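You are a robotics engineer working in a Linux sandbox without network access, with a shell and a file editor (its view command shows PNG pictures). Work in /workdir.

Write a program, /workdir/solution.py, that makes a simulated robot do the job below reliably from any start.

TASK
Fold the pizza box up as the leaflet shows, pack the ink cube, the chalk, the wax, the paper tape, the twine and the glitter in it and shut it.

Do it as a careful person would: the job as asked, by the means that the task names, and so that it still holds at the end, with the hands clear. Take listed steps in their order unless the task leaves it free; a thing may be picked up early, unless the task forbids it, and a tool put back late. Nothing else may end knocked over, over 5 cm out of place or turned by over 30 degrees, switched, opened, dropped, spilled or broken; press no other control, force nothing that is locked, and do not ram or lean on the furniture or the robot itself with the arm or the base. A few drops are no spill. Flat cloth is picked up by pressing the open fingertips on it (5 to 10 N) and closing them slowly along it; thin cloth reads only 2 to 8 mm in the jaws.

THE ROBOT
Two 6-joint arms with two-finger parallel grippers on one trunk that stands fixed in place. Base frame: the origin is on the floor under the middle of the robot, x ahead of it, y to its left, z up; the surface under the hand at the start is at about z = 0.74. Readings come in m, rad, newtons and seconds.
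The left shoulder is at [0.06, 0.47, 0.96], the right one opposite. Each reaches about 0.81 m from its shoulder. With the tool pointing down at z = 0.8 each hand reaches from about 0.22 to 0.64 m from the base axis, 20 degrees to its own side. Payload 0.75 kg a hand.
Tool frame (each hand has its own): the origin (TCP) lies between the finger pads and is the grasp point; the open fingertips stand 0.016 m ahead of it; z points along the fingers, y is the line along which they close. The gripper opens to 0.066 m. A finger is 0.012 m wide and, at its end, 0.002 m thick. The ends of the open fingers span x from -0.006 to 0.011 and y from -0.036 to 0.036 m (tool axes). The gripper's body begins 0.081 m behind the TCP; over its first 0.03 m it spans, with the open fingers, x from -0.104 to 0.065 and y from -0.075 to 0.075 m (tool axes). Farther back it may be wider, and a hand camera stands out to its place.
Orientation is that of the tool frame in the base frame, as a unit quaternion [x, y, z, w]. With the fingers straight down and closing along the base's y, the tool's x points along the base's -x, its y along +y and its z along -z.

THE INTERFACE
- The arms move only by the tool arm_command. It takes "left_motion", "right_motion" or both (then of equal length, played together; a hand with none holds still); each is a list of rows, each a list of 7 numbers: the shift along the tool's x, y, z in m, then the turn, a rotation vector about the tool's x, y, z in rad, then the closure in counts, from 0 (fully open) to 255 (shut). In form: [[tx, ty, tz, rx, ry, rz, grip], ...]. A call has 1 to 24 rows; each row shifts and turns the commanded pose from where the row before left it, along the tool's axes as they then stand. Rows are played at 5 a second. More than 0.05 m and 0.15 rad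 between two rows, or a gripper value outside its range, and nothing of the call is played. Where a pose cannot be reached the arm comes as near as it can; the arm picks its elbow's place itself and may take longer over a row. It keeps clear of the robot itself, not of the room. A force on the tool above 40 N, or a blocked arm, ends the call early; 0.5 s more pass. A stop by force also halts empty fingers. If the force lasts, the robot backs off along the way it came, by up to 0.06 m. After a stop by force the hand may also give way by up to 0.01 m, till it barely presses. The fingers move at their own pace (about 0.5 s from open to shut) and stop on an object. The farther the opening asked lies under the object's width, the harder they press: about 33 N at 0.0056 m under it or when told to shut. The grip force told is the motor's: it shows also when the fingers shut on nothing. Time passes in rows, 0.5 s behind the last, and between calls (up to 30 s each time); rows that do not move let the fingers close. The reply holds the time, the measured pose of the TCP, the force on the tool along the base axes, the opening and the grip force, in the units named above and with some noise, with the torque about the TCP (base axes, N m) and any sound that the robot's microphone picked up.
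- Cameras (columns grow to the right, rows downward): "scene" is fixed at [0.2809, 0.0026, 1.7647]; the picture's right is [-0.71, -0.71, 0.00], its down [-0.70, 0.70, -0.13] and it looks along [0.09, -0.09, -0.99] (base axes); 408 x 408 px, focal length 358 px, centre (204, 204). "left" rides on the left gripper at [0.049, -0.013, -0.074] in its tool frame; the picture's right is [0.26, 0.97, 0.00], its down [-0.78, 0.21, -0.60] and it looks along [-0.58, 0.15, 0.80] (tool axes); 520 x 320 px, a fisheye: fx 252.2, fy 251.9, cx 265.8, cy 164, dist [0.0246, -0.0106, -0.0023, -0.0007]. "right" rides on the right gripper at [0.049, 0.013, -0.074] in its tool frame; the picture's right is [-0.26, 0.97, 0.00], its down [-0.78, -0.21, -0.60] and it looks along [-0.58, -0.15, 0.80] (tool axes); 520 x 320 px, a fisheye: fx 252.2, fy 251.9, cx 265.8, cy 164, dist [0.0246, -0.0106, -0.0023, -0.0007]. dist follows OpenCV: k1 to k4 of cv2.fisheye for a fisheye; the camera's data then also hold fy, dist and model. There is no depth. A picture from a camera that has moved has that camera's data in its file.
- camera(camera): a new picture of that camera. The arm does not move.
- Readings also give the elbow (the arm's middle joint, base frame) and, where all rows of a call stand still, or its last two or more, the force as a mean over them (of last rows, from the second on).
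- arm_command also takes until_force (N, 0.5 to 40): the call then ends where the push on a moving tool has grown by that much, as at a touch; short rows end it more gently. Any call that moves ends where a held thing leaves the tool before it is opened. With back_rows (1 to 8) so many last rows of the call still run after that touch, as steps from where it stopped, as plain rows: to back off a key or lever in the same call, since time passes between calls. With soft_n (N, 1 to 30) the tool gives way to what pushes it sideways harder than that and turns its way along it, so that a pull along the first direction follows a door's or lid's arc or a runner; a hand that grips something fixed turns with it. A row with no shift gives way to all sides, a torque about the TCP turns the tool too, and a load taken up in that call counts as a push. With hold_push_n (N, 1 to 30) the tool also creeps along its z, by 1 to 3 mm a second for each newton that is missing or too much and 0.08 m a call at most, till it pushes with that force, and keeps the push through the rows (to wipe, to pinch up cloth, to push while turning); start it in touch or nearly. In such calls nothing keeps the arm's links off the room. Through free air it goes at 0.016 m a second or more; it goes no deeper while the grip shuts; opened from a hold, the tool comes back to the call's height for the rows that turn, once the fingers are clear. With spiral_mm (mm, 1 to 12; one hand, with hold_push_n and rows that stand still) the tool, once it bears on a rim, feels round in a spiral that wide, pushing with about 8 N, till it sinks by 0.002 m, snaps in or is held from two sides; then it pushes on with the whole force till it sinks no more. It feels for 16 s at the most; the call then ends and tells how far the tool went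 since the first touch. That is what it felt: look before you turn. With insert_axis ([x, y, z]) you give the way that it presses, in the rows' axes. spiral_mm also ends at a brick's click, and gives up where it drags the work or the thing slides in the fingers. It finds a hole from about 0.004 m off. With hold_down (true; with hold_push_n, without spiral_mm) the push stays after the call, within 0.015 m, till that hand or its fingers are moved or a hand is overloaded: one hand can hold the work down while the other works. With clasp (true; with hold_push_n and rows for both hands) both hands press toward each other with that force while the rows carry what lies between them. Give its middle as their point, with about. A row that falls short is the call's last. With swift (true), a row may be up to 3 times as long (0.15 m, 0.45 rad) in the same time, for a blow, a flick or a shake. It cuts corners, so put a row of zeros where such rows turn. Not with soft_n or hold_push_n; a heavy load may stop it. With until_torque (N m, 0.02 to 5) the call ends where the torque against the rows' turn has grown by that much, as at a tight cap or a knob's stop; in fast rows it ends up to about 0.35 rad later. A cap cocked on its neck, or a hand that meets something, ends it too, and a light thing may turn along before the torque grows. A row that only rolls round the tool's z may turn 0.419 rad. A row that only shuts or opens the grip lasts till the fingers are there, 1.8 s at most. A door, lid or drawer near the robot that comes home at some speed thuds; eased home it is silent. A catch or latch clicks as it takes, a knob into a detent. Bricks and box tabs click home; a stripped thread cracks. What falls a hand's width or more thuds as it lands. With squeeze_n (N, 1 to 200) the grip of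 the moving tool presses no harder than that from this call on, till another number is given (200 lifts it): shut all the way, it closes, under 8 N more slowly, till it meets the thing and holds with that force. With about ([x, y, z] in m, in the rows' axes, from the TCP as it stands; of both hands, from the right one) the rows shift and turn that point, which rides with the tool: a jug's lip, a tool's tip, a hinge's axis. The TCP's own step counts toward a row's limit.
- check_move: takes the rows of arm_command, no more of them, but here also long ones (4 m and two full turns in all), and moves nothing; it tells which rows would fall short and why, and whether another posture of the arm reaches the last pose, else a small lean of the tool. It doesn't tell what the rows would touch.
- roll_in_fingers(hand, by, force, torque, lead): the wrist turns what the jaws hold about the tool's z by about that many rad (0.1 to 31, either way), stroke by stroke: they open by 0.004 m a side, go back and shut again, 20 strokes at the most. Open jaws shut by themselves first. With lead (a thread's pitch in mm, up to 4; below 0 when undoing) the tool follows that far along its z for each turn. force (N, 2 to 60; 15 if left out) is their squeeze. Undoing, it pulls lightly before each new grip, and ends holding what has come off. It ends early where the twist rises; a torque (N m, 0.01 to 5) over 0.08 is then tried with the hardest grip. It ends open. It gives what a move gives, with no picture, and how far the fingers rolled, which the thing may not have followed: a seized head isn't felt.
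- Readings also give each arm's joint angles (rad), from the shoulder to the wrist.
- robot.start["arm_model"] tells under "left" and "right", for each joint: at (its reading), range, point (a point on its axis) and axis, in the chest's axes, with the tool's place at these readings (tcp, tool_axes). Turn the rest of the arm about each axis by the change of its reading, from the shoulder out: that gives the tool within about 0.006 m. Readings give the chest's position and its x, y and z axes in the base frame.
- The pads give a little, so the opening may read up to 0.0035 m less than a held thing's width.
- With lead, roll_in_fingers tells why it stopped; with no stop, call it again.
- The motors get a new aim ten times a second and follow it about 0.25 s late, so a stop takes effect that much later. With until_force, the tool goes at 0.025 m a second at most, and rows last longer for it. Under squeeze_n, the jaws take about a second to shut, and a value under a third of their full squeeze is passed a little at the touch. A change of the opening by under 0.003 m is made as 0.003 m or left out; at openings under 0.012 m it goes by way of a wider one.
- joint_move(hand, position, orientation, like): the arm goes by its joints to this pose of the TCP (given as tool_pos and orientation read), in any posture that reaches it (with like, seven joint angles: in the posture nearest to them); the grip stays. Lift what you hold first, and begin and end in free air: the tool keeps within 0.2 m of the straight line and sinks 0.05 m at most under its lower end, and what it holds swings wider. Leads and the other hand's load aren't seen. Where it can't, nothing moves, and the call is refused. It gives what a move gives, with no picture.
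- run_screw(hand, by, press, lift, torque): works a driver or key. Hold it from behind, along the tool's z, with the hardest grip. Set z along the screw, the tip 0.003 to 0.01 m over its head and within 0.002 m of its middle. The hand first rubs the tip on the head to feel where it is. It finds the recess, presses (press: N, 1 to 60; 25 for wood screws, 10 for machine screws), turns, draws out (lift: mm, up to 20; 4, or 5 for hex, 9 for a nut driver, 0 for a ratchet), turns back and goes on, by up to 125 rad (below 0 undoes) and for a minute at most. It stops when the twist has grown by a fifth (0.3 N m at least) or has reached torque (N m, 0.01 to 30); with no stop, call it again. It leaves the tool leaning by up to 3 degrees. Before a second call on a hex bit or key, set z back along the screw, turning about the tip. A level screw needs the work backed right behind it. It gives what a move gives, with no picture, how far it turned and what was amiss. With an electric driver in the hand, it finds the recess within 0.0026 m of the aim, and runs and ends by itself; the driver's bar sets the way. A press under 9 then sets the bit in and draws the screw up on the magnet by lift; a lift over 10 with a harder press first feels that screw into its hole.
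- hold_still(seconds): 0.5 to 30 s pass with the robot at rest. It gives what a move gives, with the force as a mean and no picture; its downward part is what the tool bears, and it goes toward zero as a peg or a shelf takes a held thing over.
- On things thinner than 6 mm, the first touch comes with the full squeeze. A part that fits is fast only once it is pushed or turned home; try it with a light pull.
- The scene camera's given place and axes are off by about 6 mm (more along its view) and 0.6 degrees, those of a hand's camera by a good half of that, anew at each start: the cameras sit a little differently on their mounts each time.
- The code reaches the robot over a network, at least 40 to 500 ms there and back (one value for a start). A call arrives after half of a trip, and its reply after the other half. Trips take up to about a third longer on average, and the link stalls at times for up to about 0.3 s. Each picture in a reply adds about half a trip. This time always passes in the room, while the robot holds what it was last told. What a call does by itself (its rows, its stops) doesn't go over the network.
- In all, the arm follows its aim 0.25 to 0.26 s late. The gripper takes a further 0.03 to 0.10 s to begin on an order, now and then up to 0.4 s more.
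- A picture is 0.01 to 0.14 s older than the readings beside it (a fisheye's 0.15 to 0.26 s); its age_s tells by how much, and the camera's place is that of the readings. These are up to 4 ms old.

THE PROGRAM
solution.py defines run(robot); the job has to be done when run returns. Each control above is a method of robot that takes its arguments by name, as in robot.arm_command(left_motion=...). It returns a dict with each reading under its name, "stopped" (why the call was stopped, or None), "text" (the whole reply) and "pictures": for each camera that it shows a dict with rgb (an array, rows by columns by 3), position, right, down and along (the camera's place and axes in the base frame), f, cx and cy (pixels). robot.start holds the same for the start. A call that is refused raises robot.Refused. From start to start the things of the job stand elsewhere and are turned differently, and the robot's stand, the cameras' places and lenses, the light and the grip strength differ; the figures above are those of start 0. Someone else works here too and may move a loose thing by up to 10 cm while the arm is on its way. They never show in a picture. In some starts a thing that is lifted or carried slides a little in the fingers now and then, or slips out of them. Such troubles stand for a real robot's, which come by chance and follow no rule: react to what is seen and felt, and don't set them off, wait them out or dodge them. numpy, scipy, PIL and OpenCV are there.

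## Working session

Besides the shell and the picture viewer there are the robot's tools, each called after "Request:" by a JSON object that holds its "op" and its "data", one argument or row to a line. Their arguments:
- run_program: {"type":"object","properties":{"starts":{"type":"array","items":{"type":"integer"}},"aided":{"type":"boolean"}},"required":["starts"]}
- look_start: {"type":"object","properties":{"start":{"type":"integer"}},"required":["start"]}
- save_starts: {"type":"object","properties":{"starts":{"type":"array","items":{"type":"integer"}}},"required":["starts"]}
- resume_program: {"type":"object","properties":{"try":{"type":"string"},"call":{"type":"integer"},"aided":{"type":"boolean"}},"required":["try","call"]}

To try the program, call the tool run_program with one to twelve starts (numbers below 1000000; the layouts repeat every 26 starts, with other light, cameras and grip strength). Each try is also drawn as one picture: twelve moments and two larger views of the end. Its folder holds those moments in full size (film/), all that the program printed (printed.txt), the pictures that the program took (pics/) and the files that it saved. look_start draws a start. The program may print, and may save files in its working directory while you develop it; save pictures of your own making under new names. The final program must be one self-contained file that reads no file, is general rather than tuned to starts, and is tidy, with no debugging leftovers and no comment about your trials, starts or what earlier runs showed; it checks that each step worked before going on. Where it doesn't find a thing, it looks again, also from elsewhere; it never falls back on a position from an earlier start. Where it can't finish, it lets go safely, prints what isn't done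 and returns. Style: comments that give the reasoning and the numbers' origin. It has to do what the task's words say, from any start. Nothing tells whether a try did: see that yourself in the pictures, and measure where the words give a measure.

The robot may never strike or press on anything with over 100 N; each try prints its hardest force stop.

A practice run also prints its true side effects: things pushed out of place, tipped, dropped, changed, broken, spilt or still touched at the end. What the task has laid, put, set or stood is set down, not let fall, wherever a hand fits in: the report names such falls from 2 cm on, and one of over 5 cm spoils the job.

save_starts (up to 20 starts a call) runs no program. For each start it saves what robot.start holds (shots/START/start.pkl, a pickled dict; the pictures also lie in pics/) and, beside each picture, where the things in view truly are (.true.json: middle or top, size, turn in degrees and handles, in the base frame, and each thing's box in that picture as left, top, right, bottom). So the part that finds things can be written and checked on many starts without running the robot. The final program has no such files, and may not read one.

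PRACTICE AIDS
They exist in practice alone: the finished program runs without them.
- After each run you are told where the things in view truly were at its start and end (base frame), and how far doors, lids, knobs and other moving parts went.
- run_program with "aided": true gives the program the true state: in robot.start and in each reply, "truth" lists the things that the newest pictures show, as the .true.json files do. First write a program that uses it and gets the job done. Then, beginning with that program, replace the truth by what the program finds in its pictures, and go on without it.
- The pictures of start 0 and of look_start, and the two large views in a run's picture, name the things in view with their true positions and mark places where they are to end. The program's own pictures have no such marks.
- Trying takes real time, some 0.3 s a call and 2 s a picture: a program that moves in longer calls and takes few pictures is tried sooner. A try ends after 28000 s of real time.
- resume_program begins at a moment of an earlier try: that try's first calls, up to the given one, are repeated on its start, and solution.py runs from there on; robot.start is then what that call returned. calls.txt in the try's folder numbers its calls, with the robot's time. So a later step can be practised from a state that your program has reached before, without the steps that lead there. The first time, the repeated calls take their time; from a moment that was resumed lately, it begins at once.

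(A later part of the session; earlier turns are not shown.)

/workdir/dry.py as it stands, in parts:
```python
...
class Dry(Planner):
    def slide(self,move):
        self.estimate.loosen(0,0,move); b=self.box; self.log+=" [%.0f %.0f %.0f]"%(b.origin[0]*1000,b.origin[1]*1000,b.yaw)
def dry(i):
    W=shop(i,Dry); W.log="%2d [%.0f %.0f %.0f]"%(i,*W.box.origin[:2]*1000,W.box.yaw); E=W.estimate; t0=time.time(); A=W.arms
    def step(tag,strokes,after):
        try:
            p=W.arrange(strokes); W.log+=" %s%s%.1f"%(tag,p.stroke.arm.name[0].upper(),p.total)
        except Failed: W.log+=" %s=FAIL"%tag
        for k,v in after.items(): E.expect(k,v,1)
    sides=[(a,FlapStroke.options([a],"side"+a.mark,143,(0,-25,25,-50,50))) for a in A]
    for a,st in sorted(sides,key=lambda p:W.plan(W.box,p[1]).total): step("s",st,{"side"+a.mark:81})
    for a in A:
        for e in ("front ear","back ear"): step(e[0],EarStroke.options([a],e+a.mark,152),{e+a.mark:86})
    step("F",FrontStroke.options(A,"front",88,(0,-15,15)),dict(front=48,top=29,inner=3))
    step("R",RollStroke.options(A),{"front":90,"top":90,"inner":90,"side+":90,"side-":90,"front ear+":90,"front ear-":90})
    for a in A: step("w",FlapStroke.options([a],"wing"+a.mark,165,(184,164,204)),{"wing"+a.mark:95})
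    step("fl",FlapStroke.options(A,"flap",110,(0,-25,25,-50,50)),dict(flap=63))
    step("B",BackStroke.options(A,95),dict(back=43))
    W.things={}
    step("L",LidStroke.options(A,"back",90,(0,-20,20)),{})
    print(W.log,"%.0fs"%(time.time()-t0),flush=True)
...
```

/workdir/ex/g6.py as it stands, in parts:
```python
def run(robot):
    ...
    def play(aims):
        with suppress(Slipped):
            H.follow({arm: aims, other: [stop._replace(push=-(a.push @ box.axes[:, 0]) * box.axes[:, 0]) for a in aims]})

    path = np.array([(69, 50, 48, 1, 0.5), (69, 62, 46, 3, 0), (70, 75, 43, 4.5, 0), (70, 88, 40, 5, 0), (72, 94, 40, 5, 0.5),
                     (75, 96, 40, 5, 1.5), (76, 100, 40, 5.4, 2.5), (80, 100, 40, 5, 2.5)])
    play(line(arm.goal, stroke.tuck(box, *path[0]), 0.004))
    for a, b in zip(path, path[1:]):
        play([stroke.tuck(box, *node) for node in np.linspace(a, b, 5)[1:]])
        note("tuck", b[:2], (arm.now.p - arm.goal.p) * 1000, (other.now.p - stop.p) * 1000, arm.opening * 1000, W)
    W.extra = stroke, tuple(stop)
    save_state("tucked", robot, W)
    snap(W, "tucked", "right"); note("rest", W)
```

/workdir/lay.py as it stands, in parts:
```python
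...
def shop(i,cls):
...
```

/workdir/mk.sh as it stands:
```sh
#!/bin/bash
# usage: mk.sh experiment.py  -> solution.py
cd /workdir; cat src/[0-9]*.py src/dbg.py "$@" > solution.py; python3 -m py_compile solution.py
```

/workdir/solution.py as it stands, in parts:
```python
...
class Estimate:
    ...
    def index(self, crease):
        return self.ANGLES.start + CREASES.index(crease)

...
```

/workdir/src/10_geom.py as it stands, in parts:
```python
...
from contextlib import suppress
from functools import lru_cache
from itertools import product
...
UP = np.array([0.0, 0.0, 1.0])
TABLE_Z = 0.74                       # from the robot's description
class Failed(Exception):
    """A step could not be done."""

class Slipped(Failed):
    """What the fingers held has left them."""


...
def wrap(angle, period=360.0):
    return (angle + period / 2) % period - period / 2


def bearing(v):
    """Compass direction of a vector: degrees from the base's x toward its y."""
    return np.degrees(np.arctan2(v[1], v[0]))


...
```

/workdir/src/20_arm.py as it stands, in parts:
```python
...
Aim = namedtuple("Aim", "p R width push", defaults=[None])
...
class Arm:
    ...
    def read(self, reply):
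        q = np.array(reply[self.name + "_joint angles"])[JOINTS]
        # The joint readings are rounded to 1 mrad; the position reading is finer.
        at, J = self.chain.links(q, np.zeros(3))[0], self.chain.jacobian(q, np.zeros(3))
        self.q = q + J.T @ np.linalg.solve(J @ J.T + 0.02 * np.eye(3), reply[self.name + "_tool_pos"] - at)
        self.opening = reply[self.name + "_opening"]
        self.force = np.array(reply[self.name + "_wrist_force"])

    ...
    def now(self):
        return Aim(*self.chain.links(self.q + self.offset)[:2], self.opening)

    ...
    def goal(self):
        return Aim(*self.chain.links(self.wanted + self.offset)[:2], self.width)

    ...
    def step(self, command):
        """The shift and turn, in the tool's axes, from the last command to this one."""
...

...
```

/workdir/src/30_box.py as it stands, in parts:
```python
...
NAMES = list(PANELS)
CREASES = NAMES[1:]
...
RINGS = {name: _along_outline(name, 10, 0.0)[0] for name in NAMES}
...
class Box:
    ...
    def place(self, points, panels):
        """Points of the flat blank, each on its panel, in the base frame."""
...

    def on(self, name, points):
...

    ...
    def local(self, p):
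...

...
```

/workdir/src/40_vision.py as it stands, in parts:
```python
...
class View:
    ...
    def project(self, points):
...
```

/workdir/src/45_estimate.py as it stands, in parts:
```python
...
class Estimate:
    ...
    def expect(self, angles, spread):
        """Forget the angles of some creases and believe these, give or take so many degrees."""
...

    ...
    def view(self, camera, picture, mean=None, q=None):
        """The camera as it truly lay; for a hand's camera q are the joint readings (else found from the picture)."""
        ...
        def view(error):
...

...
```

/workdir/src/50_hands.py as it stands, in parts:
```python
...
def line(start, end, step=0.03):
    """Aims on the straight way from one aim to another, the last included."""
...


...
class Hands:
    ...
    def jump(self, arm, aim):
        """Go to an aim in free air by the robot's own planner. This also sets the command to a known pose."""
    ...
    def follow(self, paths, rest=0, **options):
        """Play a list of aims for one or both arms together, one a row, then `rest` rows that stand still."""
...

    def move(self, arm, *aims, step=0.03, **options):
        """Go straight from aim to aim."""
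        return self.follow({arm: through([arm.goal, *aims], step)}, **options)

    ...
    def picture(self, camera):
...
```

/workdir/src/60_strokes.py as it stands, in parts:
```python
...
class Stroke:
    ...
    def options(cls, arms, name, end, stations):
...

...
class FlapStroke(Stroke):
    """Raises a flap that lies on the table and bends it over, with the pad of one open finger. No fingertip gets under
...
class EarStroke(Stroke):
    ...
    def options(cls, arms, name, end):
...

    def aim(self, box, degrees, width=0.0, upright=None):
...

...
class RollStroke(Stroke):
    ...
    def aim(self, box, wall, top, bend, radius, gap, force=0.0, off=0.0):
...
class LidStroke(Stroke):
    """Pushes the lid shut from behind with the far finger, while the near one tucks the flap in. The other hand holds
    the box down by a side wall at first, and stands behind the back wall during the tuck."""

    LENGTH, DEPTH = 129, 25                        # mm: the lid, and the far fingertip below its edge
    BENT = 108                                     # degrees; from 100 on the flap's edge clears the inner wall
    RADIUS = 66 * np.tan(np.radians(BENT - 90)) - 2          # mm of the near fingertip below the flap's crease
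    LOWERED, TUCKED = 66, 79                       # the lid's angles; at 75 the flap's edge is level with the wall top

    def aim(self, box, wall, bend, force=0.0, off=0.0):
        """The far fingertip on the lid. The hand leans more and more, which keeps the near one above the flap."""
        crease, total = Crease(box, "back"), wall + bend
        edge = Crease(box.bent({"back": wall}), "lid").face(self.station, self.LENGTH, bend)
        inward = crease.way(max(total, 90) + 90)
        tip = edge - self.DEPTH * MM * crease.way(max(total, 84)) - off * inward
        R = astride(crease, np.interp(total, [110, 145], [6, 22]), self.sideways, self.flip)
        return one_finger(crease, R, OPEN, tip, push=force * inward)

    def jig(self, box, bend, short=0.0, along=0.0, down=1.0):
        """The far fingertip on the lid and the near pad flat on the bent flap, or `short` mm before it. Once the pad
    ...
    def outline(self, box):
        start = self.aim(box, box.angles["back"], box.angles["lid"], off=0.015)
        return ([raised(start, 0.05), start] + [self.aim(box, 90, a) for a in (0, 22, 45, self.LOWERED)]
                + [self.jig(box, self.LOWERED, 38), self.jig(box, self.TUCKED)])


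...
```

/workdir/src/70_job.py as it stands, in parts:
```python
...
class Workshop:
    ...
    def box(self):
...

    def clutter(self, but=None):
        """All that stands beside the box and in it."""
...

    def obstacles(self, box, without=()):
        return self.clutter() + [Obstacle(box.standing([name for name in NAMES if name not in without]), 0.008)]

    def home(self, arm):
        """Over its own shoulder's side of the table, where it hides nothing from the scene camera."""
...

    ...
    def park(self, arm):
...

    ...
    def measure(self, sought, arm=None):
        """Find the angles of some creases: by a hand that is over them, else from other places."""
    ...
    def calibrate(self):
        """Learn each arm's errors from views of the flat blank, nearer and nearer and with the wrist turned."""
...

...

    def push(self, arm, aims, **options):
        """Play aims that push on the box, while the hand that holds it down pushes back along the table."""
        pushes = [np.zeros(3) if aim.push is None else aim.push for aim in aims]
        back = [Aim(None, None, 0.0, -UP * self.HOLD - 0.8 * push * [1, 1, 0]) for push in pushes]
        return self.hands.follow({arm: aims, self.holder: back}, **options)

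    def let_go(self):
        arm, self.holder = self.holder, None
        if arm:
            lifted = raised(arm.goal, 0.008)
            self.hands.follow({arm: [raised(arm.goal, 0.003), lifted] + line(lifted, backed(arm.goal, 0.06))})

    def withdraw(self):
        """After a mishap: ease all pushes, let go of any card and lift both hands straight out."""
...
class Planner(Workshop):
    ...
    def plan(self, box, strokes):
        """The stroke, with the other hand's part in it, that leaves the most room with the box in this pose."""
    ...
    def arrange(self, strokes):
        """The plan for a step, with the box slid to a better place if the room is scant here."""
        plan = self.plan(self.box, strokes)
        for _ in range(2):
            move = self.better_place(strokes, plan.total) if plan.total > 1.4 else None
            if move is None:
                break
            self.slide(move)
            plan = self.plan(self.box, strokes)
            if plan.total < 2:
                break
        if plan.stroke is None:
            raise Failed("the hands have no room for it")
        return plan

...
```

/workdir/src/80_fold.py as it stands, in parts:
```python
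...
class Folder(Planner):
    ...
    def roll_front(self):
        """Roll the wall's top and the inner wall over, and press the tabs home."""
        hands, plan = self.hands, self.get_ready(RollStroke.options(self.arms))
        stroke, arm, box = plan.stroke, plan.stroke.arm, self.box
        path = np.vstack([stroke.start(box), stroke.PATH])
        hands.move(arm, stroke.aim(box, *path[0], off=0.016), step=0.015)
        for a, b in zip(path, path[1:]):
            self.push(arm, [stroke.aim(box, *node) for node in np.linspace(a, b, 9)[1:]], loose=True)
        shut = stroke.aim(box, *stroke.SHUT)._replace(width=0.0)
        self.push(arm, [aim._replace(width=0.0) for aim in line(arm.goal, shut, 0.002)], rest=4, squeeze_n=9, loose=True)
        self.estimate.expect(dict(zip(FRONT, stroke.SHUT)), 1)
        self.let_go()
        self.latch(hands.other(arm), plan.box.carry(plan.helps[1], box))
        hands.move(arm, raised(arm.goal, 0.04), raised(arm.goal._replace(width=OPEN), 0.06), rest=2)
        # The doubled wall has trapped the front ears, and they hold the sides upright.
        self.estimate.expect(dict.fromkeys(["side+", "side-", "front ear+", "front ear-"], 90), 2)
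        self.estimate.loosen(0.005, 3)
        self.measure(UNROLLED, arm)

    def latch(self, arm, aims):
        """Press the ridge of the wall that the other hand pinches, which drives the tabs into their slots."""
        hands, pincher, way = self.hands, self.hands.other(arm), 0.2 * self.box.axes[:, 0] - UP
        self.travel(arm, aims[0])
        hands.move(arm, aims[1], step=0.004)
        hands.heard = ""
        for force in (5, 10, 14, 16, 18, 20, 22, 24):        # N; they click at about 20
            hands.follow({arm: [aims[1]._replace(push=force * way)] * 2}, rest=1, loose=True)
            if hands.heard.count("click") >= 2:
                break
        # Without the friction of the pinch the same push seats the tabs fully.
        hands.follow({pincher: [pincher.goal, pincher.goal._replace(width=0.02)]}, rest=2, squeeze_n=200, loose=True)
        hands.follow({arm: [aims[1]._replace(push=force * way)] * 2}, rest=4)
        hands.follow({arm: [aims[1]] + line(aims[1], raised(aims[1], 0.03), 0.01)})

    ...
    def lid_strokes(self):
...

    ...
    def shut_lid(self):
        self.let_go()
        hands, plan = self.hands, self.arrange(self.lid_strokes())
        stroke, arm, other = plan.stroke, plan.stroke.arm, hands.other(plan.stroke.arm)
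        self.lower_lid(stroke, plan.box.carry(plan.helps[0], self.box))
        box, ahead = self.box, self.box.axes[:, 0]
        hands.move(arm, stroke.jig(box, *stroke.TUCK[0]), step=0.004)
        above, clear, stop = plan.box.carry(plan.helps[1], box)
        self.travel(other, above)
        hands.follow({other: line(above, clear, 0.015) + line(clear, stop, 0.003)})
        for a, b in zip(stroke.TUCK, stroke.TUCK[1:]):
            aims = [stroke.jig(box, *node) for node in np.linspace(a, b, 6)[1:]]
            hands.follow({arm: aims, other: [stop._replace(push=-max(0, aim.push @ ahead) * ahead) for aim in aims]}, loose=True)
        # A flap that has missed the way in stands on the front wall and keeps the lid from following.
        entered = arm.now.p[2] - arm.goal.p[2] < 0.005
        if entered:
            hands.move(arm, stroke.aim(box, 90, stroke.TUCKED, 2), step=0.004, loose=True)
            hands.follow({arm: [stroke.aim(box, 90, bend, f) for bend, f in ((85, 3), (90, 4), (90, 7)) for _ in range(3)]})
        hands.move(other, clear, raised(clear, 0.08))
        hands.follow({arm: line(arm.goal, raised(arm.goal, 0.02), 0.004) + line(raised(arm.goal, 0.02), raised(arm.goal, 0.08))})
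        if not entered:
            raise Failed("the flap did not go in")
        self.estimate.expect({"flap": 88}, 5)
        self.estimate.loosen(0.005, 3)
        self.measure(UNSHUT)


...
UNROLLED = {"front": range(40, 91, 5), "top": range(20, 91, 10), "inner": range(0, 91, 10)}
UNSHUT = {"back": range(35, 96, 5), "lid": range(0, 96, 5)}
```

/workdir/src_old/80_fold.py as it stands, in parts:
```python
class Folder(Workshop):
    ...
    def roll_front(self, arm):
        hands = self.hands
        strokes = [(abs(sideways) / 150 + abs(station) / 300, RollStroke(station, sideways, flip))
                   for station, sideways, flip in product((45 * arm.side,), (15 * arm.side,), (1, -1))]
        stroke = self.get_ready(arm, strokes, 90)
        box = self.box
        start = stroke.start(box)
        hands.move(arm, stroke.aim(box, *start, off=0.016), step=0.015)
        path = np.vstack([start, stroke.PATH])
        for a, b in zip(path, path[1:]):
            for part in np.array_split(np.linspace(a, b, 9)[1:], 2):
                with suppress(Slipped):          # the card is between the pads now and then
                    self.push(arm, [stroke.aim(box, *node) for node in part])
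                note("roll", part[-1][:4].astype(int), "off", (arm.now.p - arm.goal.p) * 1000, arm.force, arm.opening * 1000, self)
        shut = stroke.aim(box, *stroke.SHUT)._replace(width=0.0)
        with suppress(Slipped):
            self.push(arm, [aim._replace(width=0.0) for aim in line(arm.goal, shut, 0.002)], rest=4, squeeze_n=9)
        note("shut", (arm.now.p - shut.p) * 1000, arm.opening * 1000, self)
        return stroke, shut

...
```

```bash
cd /workdir; python3 - <<'EOF'
p='src/50_hands.py'; s=open(p).read()
s=s.replace('''    def move(self, arm, *aims''','''    def rub(self, paths, rest=0, **options):
        """Play aims along which card may come between the pads and leave them again. The robot takes that for a slip
        and ends the call, so the calls are kept short."""
        count = max(map(len, paths.values()))
        for i in range(0, count, 4):
            with suppress(Slipped):
                self.follow({arm: aims[i:i + 4] for arm, aims in paths.items()}, rest * (i + 4 >= count), **options)

    def move(self, arm, *aims''')
open(p,'w').write(s)

p='src/70_job.py'; s=open(p).read()
i=s.index('    def push(self, arm'); j=s.index('    def let_go')
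s=s[:i]+'''    def braced(self, arm, aims):
        """Both hands' parts when one pushes on the box: the one that holds it down pushes back along the table."""
        pushes = [np.zeros(3) if aim.push is None else aim.push for aim in aims]
        return {arm: aims, self.holder: [Aim(None, None, 0.0, -UP * self.HOLD - 0.8 * push * [1, 1, 0]) for push in pushes]}

    def push(self, arm, aims):
        self.hands.follow(self.braced(arm, aims))

'''+s[j:]
s=s.replace('''    def obstacles(self, box, without=()):
        return self.clutter() + [''','''    def obstacles(self, box, without=(), but=None):
        return self.clutter(but) + [''')
open(p,'w').write(s)

p='src/60_strokes.py'; s=open(p).read()
s=s.replace('''at 75 the flap's edge is level with the wall top
''','''at 75 the flap's edge is level with the wall top
    # The tuck, as arguments of jig: the near pad closes in and bends the flap, the lid sinks, the pad lets go.
    TUCK = np.array([(LOWERED, 38, 0, 1), (LOWERED, 16, 1, 1), (LOWERED, 6, 2, 1), (LOWERED, 0, 4, 0.5), (LOWERED + 2, 0, 8, 0.5),
                     (74, 0, 8, 1), (TUCKED, 0, 8, 1.5), (TUCKED, 0, 3, 2), (TUCKED, 8, 0, 2)])
''')
s=s.replace('''[self.jig(box, self.LOWERED, 38), self.jig(box, self.TUCKED)]''','''[self.jig(box, *self.TUCK[0]), self.jig(box, self.TUCKED)]''')
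open(p,'w').write(s)

p='src/80_fold.py'; s=open(p).read()
s=s.replace('''            self.push(arm, [stroke.aim(box, *node) for node in np.linspace(a, b, 9)[1:]], loose=True)''','''            hands.rub(self.braced(arm, [stroke.aim(box, *node) for node in np.linspace(a, b, 9)[1:]]))''')
s=s.replace('''        self.push(arm, [aim._replace(width=0.0) for aim in line(arm.goal, shut, 0.002)], rest=4, squeeze_n=9, loose=True)''','''        with suppress(Slipped):
            hands.follow(self.braced(arm, [aim._replace(width=0.0) for aim in line(arm.goal, shut, 0.002)]), rest=4, squeeze_n=9)''')
s=s.replace('''hands.follow({arm: [aims[1]._replace(push=force * way)] * 2}, rest=1, loose=True)''','''hands.rub({arm: [aims[1]._replace(push=force * way)] * 2}, rest=1)''')
s=s.replace('''hands.follow({pincher: [pincher.goal, pincher.goal._replace(width=0.02)]}, rest=2, squeeze_n=200, loose=True)''','''hands.rub({pincher: [pincher.goal, pincher.goal._replace(width=0.02)]}, rest=2, squeeze_n=200)''')
s=s.replace('''hands.follow({arm: aims, other: [stop._replace(push=-max(0, aim.push @ ahead) * ahead) for aim in aims]}, loose=True)''','''hands.rub({arm: aims, other: [stop._replace(push=-max(0, aim.push @ ahead) * ahead) for aim in aims]})''')
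s=s.replace('''np.linspace(a, b, 6)[1:]]
            hands.rub''','''np.linspace(a, b, 5)[1:]]
            hands.rub''')
s=s.replace('''hands.move(arm, stroke.aim(box, 90, stroke.TUCKED, 2), step=0.004, loose=True)''','''hands.rub({arm: line(arm.goal, stroke.aim(box, 90, stroke.TUCKED, 2), 0.004)})''')
open(p,'w').write(s)
EOF
cat > src/90_run.py <<'EOF'


# ---------------------------------------------------------------- the job

# What is to be done, how, the test of whether it is, and the creases to look for again after a mishap.
Step = namedtuple("Step", "what act done sought")


class Job(Packer):

    TRIES = 5

    def bent_to(self, **least):
        return lambda: all(self.box.angles[name] >= degrees for name, degrees in least.items())

    def crease_step(self, name, act, least):
        return Step(f"fold the {name.strip('+-')} up" + {"+": " on the left", "-": " on the right"}.get(name[-1], ""),
                    act, self.bent_to(**{name: least}), {name: range(0, 130, 3)})

    def flap_step(self, name, arms, stations, wanted, least):
        return self.crease_step(name, partial(self.fold_flap, name, arms, stations, wanted), least)

    def steps(self, arms):
        """The leaflet's steps, with the packing before the last; of each pair that of the first arm comes first."""
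        anywhere = (0, -25, 25, -50, 50)
        return (
            [self.flap_step("side" + arm.mark, [arm], anywhere, 82, 72) for arm in arms]
            + [self.crease_step(ear + arm.mark, partial(self.fold_ear, ear + arm.mark, arm), 75)
               for arm in arms for ear in ("front ear", "back ear")]
            + [Step("raise the front wall", self.raise_front, self.bent_to(front=30, top=12),
                    {"front": range(0, 70, 3), "top": range(0, 70, 5)}),
               Step("roll the front wall over and lock it", self.roll_front, self.bent_to(front=84, top=75, inner=75), UNROLLED)]
            # A wing that leans outward would land on the side wall. The flap is to press against the front wall.
            + [self.flap_step("wing" + arm.mark, [arm], (184, 164, 204), 95, 88) for arm in arms]
            + [self.flap_step("flap", self.arms, anywhere, 64, 55),
               Step("raise the back wall", self.raise_back, self.bent_to(back=30), {"back": range(0, 70, 2)}),
               Step("make room for the lid", self.make_room, None, None)]
            + [Step(f"pack the {thing.name}", partial(self.pack, thing), partial(self.packed, thing), None) for thing in THINGS]
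            + [Step("shut the lid", self.shut_lid, self.bent_to(back=80, lid=84), UNSHUT)])

    def make_room(self):
        """Where both hands can shut the box they can also fill it; and it is best slid while it is empty."""
        self.let_go()
        with suppress(NoRoom):
            self.arrange(self.lid_strokes())

    def get_bearings(self):
        for arm in self.arms:
            self.hands.jump(arm, self.home(arm))
        self.survey()
        self.calibrate()
        self.survey()

    def carry_out(self, step):
        """Do a step till it is seen to be done; after each mishap, with the hands withdrawn, look at everything anew."""
        for count in range(self.TRIES):
            try:
                if count:
                    self.withdraw()
                    self.survey()
                    if step.sought:
                        self.measure(step.sought)
                if not (step.done and step.done()):
                    step.act()
                if not step.done or step.done():
                    return True
                print(f"{step.what}: not as it should be yet")
            except (Failed, self.hands.robot.Refused) as why:
                print(f"{step.what}: {why}")
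        return False

    def do(self):
        """Gives the steps that are not done."""
        if not self.carry_out(Step("find the box and the things", self.get_bearings, None, None)):
            return self.steps(self.arms)
        # The side that is folded second has the first in the way of the holding hand, so the easier one comes first.
        steps = self.steps(sorted(self.arms, key=lambda arm: self.plan(self.box, FlapStroke.options([arm], "side" + arm.mark, 143, (0,))).total))
        while steps and self.carry_out(steps[0]):
            steps.pop(0)
        return steps


def run(robot):
    job = Job(robot)
    left = job.do()
    job.withdraw()
    for arm in job.arms:
        with suppress(Failed, robot.Refused):
            job.park(arm)
    print("Not done: " + "; ".join(step.what for step in left) if left else "The box is folded, packed and shut.")
EOF
python3 - <<'EOF'
p='/workdir/src/10_geom.py'; s=open(p).read()
s=s.replace("from functools import lru_cache","from functools import lru_cache, partial")
s=s.replace('''class Slipped(Failed):''','''class NoRoom(Failed):
    """No way was found that keeps the hands clear."""


class Slipped(Failed):''')
open(p,'w').write(s)
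p='/workdir/src/70_job.py'; s=open(p).read()
s=s.replace('raise Failed("the hands have no room for it")','raise NoRoom("the hands have no room for it")')
open(p,'w').write(s)
EOF
cat > src/dbg.py <<'EOF'


# ---- development helpers
import pickle, time, sys, types, traceback
np.set_printoptions(precision=1, suppress=True, linewidth=200)
TN = {"right side": "side-", "left side": "side+", "right back ear": "back ear-", "left back ear": "back ear+",
      "right front ear": "front ear-", "left front ear": "front ear+", "right lid wing": "wing-", "left lid wing": "wing+",
      "back wall": "back", "front wall": "front", "wall top": "top", "inner wall": "inner", "lid": "lid", "lid flap": "flap"}
short = lambda k: k.replace("front ear", "fe").replace("back ear", "be").replace("side", "s").replace("wing", "w")
LOGF = None


def log(*a):
    global LOGF
    if LOGF is None:
        LOGF = open("log.txt", "a")
    print(*a, file=LOGF, flush=True)


def truth_of(reply):
    out = {}
    for t in reply.get("truth") or []:
        n = t["name"]
        if n == "pizza box":
            out["box"] = (*t["centre"], wrap(t["yaw"] + 90), t["tilt"])
        elif n.startswith("pizza box ") and "now" in t:
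            out[TN.get(n[10:], n[10:])] = t["now"]
        elif n in [x.name for x in THINGS]:
            out[n] = (*t["centre"], t["yaw"], t.get("tilt", 0))
    return out


def draw(view, box, tg=None, sc=2):
    im = cv2.resize(view.picture["rgb"][..., ::-1], None, fx=sc, fy=sc, interpolation=cv2.INTER_CUBIC)
    for n in NAMES:
        uv = view.project(box.on(n, RINGS[n]))
        cv2.polylines(im, [np.round(np.clip((uv + 0.5) * sc - 0.5, -4000, 4000) * 8).astype("i4")], True, (255, 128, 0), 1, cv2.LINE_AA, 3)
    if tg is not None:
        for u in tg:
            cv2.circle(im, tuple(np.round((u + 0.5) * sc - 0.5).astype(int)), 1, (0, 200, 0), -1)
    return im


class Counting:
    def __init__(self, robot):
        self._r, self.n, self.start, self.Refused, self.truth = robot, 0, robot.start, robot.Refused, {}
        self.known, self.job, self.t = {}, None, 0

    def __getattr__(self, name):
        def call(**kw):
            try:
                r = getattr(self._r, name)(**kw)
            except self.Refused as e:
                log("   !! refused after call", self.n, name, str(e)[:200]); raise
            self.n += 1
            self.t = r.get("t", self.t)
            self.truth = truth_of(r); self.known.update(self.truth)
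            if name == "camera" and self.job is not None:
                E = self.job.estimate
                pickle.dump((kw["camera"], r["pictures"][kw["camera"]], dict(self.known), dict(self.truth), E.mean.copy(), E.cov.astype("f8")), open(f"cam{self.n:04d}.pkl", "wb"))
            if r.get("stopped"):
                log("   !! call", self.n, name, "stopped:", r["stopped"][:150])
            if r.get("heard"):
                log("   !! call", self.n, "heard", r["heard"])
            if "out of reach" in r["text"]:
                log("   !! call", self.n, [l for l in r["text"].split("\n") if "out of reach" in l][0][:250])
            if VERBOSE and name == "arm_command" and self.job is not None:
                PENDING.append(self.n)
            return r
        return call


VERBOSE, PENDING = True, []


def _register():
    m = types.ModuleType("devsol")
    for k, v in list(globals().items()):
        if isinstance(v, type) and v.__module__ in ("<run_path>", "__main__", "solution", "devsol", __name__):
            v.__module__ = "devsol"
            setattr(m, k, v)
    sys.modules["devsol"] = m


def save_state(name, job):
    _register()
    keep, job.hands.robot = job.hands.robot, None
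    pickle.dump((keep.n, job), open(name + ".pkl", "wb"))
    job.hands.robot = keep


def load_state(path, robot):
    _register()
    robot.n, job = pickle.load(open(path, "rb"))
    job.hands.robot, robot.job = robot, job
    return job


def tstr(W, both=False):
    t = W.hands.robot.truth
    f = (lambda k: f"{short(k)}={round(t[k])}/{round(W.box.angles[k])}") if both else (lambda k: f"{short(k)}={round(t[k])}")
    return " ".join(f(k) for k in CREASES if k in t and (abs(t[k]) > 1.5 or both and abs(W.box.angles[k]) > 2))


def err(W):
    t = W.hands.robot.truth.get("box")
    return np.r_[(W.box.origin - t[:3])[:2] * 1000, W.box.yaw - t[3]] if t else "?"


def _wrap(cls, name, after=None, before=None):
    old = getattr(cls, name)
    def new(self, *a, **k):
        if before: before(self, *a, **k)
        t0 = time.process_time()
        out = old(self, *a, **k)
        if after: after(self, out, time.process_time() - t0, *a, **k)
        return out
    setattr(cls, name, new)


def _n(W): return f"[{W.hands.robot.n}]"
def _pose(b): return np.r_[b.origin[:2] * 1000, b.yaw].round()


def instrument():
    def fit(E, out, dt, camera, *a, **k): E.last = f"{out[3]:.2f}"
    _wrap(Estimate, "fit", fit)
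    _wrap(Workshop, "look", lambda W, out, dt, arm, sought=None, **k: log(_n(W), "look", arm.name[0], list(sought or ""), out, W.estimate.last, "err", err(W), tstr(W, True)))
    _wrap(Workshop, "watch", lambda W, out, dt, *a: out and log(_n(W), "watch: MOVED", _pose(W.box), err(W)))
    def survey(W, out, dt):
        t = W.hands.robot.truth
        log(_n(W), "survey", _pose(W.box), W.estimate.last, err(W), "boards", len(W.boards), "leaflet", W.leaflet and np.round(np.array(W.leaflet)[:, :2] * 1000).tolist(),
            " ".join(f"{k.name[:5]}:{s.score:.2f}" + (f"/{np.linalg.norm(s.foot[:2] - t[k.name][:2]) * 1000:.0f}" if k.name in t else "") for k, s in W.things.items()), f"{dt:.1f}s")
    _wrap(Workshop, "survey", survey)
    _wrap(Planner, "slide", None, lambda W, move: log(_n(W), "slide", _pose(W.box), "by", move * [1000, 1000, 1]))
    def arranged(W, plan, dt, strokes):
        s = plan.stroke
        log(_n(W), f"plan {s.name} {s.arm.name} {plan.total:.2f} st={s.station} sw={s.sideways} flip={s.flip} up={getattr(s, 'upright', '')} end={s.end:.0f}", _pose(plan.box),
            [plan.box.local(h[-1].p).round() for h in plan.helps], f"{dt:.1f}s")
    _wrap(Planner, "arrange", arranged)
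    _wrap(Folder, "lift_edge", lambda W, out, dt, s: log(_n(W), "lifted", round(out), tstr(W)))
    def sight(W, out, dt, view, colours, thing, near, radius):
        t, s = W.hands.robot.truth.get(thing.name), W.things[thing]
        log(_n(W), "sight", thing.name, out, f"{s.score:.2f}", (s.foot * 1000).round(), round(s.yaw), "local", W.box.local(s.foot).round(), "err", t and ((s.foot[:2] - t[:2]) * 1000).round(), t and round(t[3]), t and t[4])
    _wrap(Packer, "sight", sight)
    _wrap(Packer, "plan_errand", lambda W, e, dt, thing, arms: log(_n(W), "errand", e.arm.name, e.slot, "via", len(e.via), "lean", round(np.degrees(np.arccos(-e.grasp.R[2, 2]))), "jaws", round(bearing(e.grasp.R[:, 1])), "->", round(bearing(e.place.R[:, 1]) - W.box.yaw), f"{dt:.1f}s"))

    def followed(H, out, dt, paths, *a, **k):
        W = H.robot.job
        if W is None or min(arm.goal.p[2] for arm in paths) > TABLE_Z + 0.11 and not sys._getframe(2).f_code.co_name.endswith("lid"): return
        f = sys._getframe(2)
        while f.f_code.co_name in ("move", "push", "rub", "new"): f = f.f_back
        log("     ", _n(W), f.f_code.co_name, *[f"{arm.name[0]} {W.box.local(arm.now.p).round()} lag {((arm.now.p - arm.goal.p) @ W.box.axes * 1000).round()} F {arm.force.round()} o {arm.opening * 1000:.0f}" for arm in paths], "|", tstr(W), err(W))
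    _wrap(Hands, "follow", followed)
    def begin(W, step):
        log(f"== {_n(W)} t={W.hands.robot.t:.0f} cpu={time.process_time():.0f} {step.what}")
        save_state(f"at{W.hands.robot.n:04d}", W)
    _wrap(Job, "carry_out", None, begin)
    _wrap(Workshop, "withdraw", None, lambda W: log(_n(W), "WITHDRAW", "".join(traceback.format_exception(sys.last_exc)[-3:]) if getattr(sys, "last_exc", None) else ""))
    global print
    import builtins
    def print(*a, **k):
        if "file" not in k: log("PRINT", *a)
        builtins.print(*a, **k)


def start_job(robot):
    instrument()
    robot = Counting(robot)
    job = robot.job = Job(robot)
    return job


def resume_job(robot, path):
    instrument()
    return load_state(path, Counting(robot))


def go_on(job, first, last=None):
    """Carry out the steps from the one whose words hold `first`, up to and with the one that holds `last`."""
    steps = job.steps(job.arms)
    names = [s.what for s in steps]
    i = [k for k, n in enumerate(names) if first in n][0]
    j = [k for k, n in enumerate(names) if last in n][-1] if last else len(names)
    for s in steps[i:j + 1]:
        if not job.carry_out(s):
            print("gave up:", s.what); return False
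    return True


_run = run


def run(robot):
    instrument()
    robot = Counting(robot)
    init = Job.__init__
    def new(self, r):
        init(self, r); robot.job = self
    Job.__init__ = new
    _run(robot)
    log("END", robot.n, robot.t, time.process_time())
EOF
./mk.sh && echo ok
```

```text
ok
```

```bash
cd /workdir; cat > fake.py <<'EOF'
from lay import *
class Rob:
    class Refused(Exception): pass
    def __init__(s,start): s.start=start; s.n=0; s.rows=0
    def arm_command(s,**k):
        s.n+=1; m=[v for n,v in k.items() if n.endswith('_motion')]
        assert len({len(x) for x in m})==1 and 1<=len(m[0])<=24
        for x in m:
            x=np.array(x); assert (np.linalg.norm(x[:,:3],axis=1)<0.05).all() and (np.linalg.norm(x[:,3:6],axis=1)<0.15).all()
        s.rows+=len(m[0]); return {"stopped":None,"text":""}
    def joint_move(s,**k): s.n+=1; return {}
    def hold_still(s,**k): s.n+=1; return {}
AFTER={"side":81,"front ear":86,"back ear":86,"wing":95,"flap":63,"back":43}
class Fake(Job):
    def __init__(s,robot):
        super().__init__(Rob(robot.start)); H=s.hands; s.size=0.003
        def take(r):
            for a in s.arms: a.q=a.wanted.copy(); a.opening=max(a.width,s.size)
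            return r
        H.take=take
    def look(s,arm,sought=None,reach=0):
        s.hands.robot.n+=1
        if sought and not(list(sought)==["front","top"] and len(sought["front"])==3):
            k=list(sought)
            if k==["front","top"]: s.estimate.expect(dict(front=48,top=29,inner=3),1)
            elif k==FRONT: s.estimate.expect(dict.fromkeys(k,90),1)
            elif k==["back","lid"]: s.estimate.expect(dict.fromkeys(k,90),1)
            else: s.estimate.expect({k[0]:AFTER[k[0].strip("+-")]},1)
        return True
    def watch(s,*a): s.hands.robot.n+=1; return False
    def survey(s):
        for a in s.arms: s.park(a)
    def glance(s,arm): return None,None
    def sight(s,v,c,thing,near,r):
        if r==0.05: s.things[thing]=Sighting(1,near,s.box.yaw)
        return True
    def slide(s,move):
        super().slide(move); b=s.box; s.log+=" [%.0f %.0f %.0f]"%(b.origin[0]*1000,b.origin[1]*1000,b.yaw)
    def arrange(s,st):
        p=super().arrange(st); s.log+=" %s%s%.1f"%(short(p.stroke.name),p.stroke.arm.name[0].upper(),p.total); return p
    def pick(s,thing,e):
        s.size=e.grasp.width-0.009; super().pick(thing,e); s.size=0.003
        s.log+=" %s%s%s/%d"%(thing.name[:2],e.arm.name[0].upper(),SLOTS.index(e.slot),np.degrees(np.arccos(-e.grasp.R[2,2]))+.5)
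    TRIES=1
if __name__=="__main__":
  for i in map(int,sys.argv[1:]):
    W=shop(i,Fake); W.log="%2d [%.0f %.0f %.0f]"%(i,*W.box.origin[:2]*1000,W.box.yaw); t0=time.time()
    left=W.do()
    print(W.log,"| left",len(left),"calls",W.hands.robot.n,"rows",W.hands.robot.rows,"%.0fs"%(time.time()-t0),flush=True)
EOF
export OMP_NUM_THREADS=1 OPENBLAS_NUM_THREADS=1; timeout 500 python3 fake.py 0
```

```text
 0 [360 -14 -4] s+L0.8 s-R1.3 fe+L0.6 be+L0.6 fe-R0.6 be-R0.6 [390 31 -28] frontL1.4 frontL0.5 [300 31 -4] w+L0.5 [285 -59 4] w-R1.2 [300 1 12] flapL0.8 [330 -14 -4] backL1.1 backR0.7 inL2/0 chL5/15 waL1/0 paR0/0 twR4/0 glR3/0 backR0.7 | left 0 calls 460 rows 3535 34s
```

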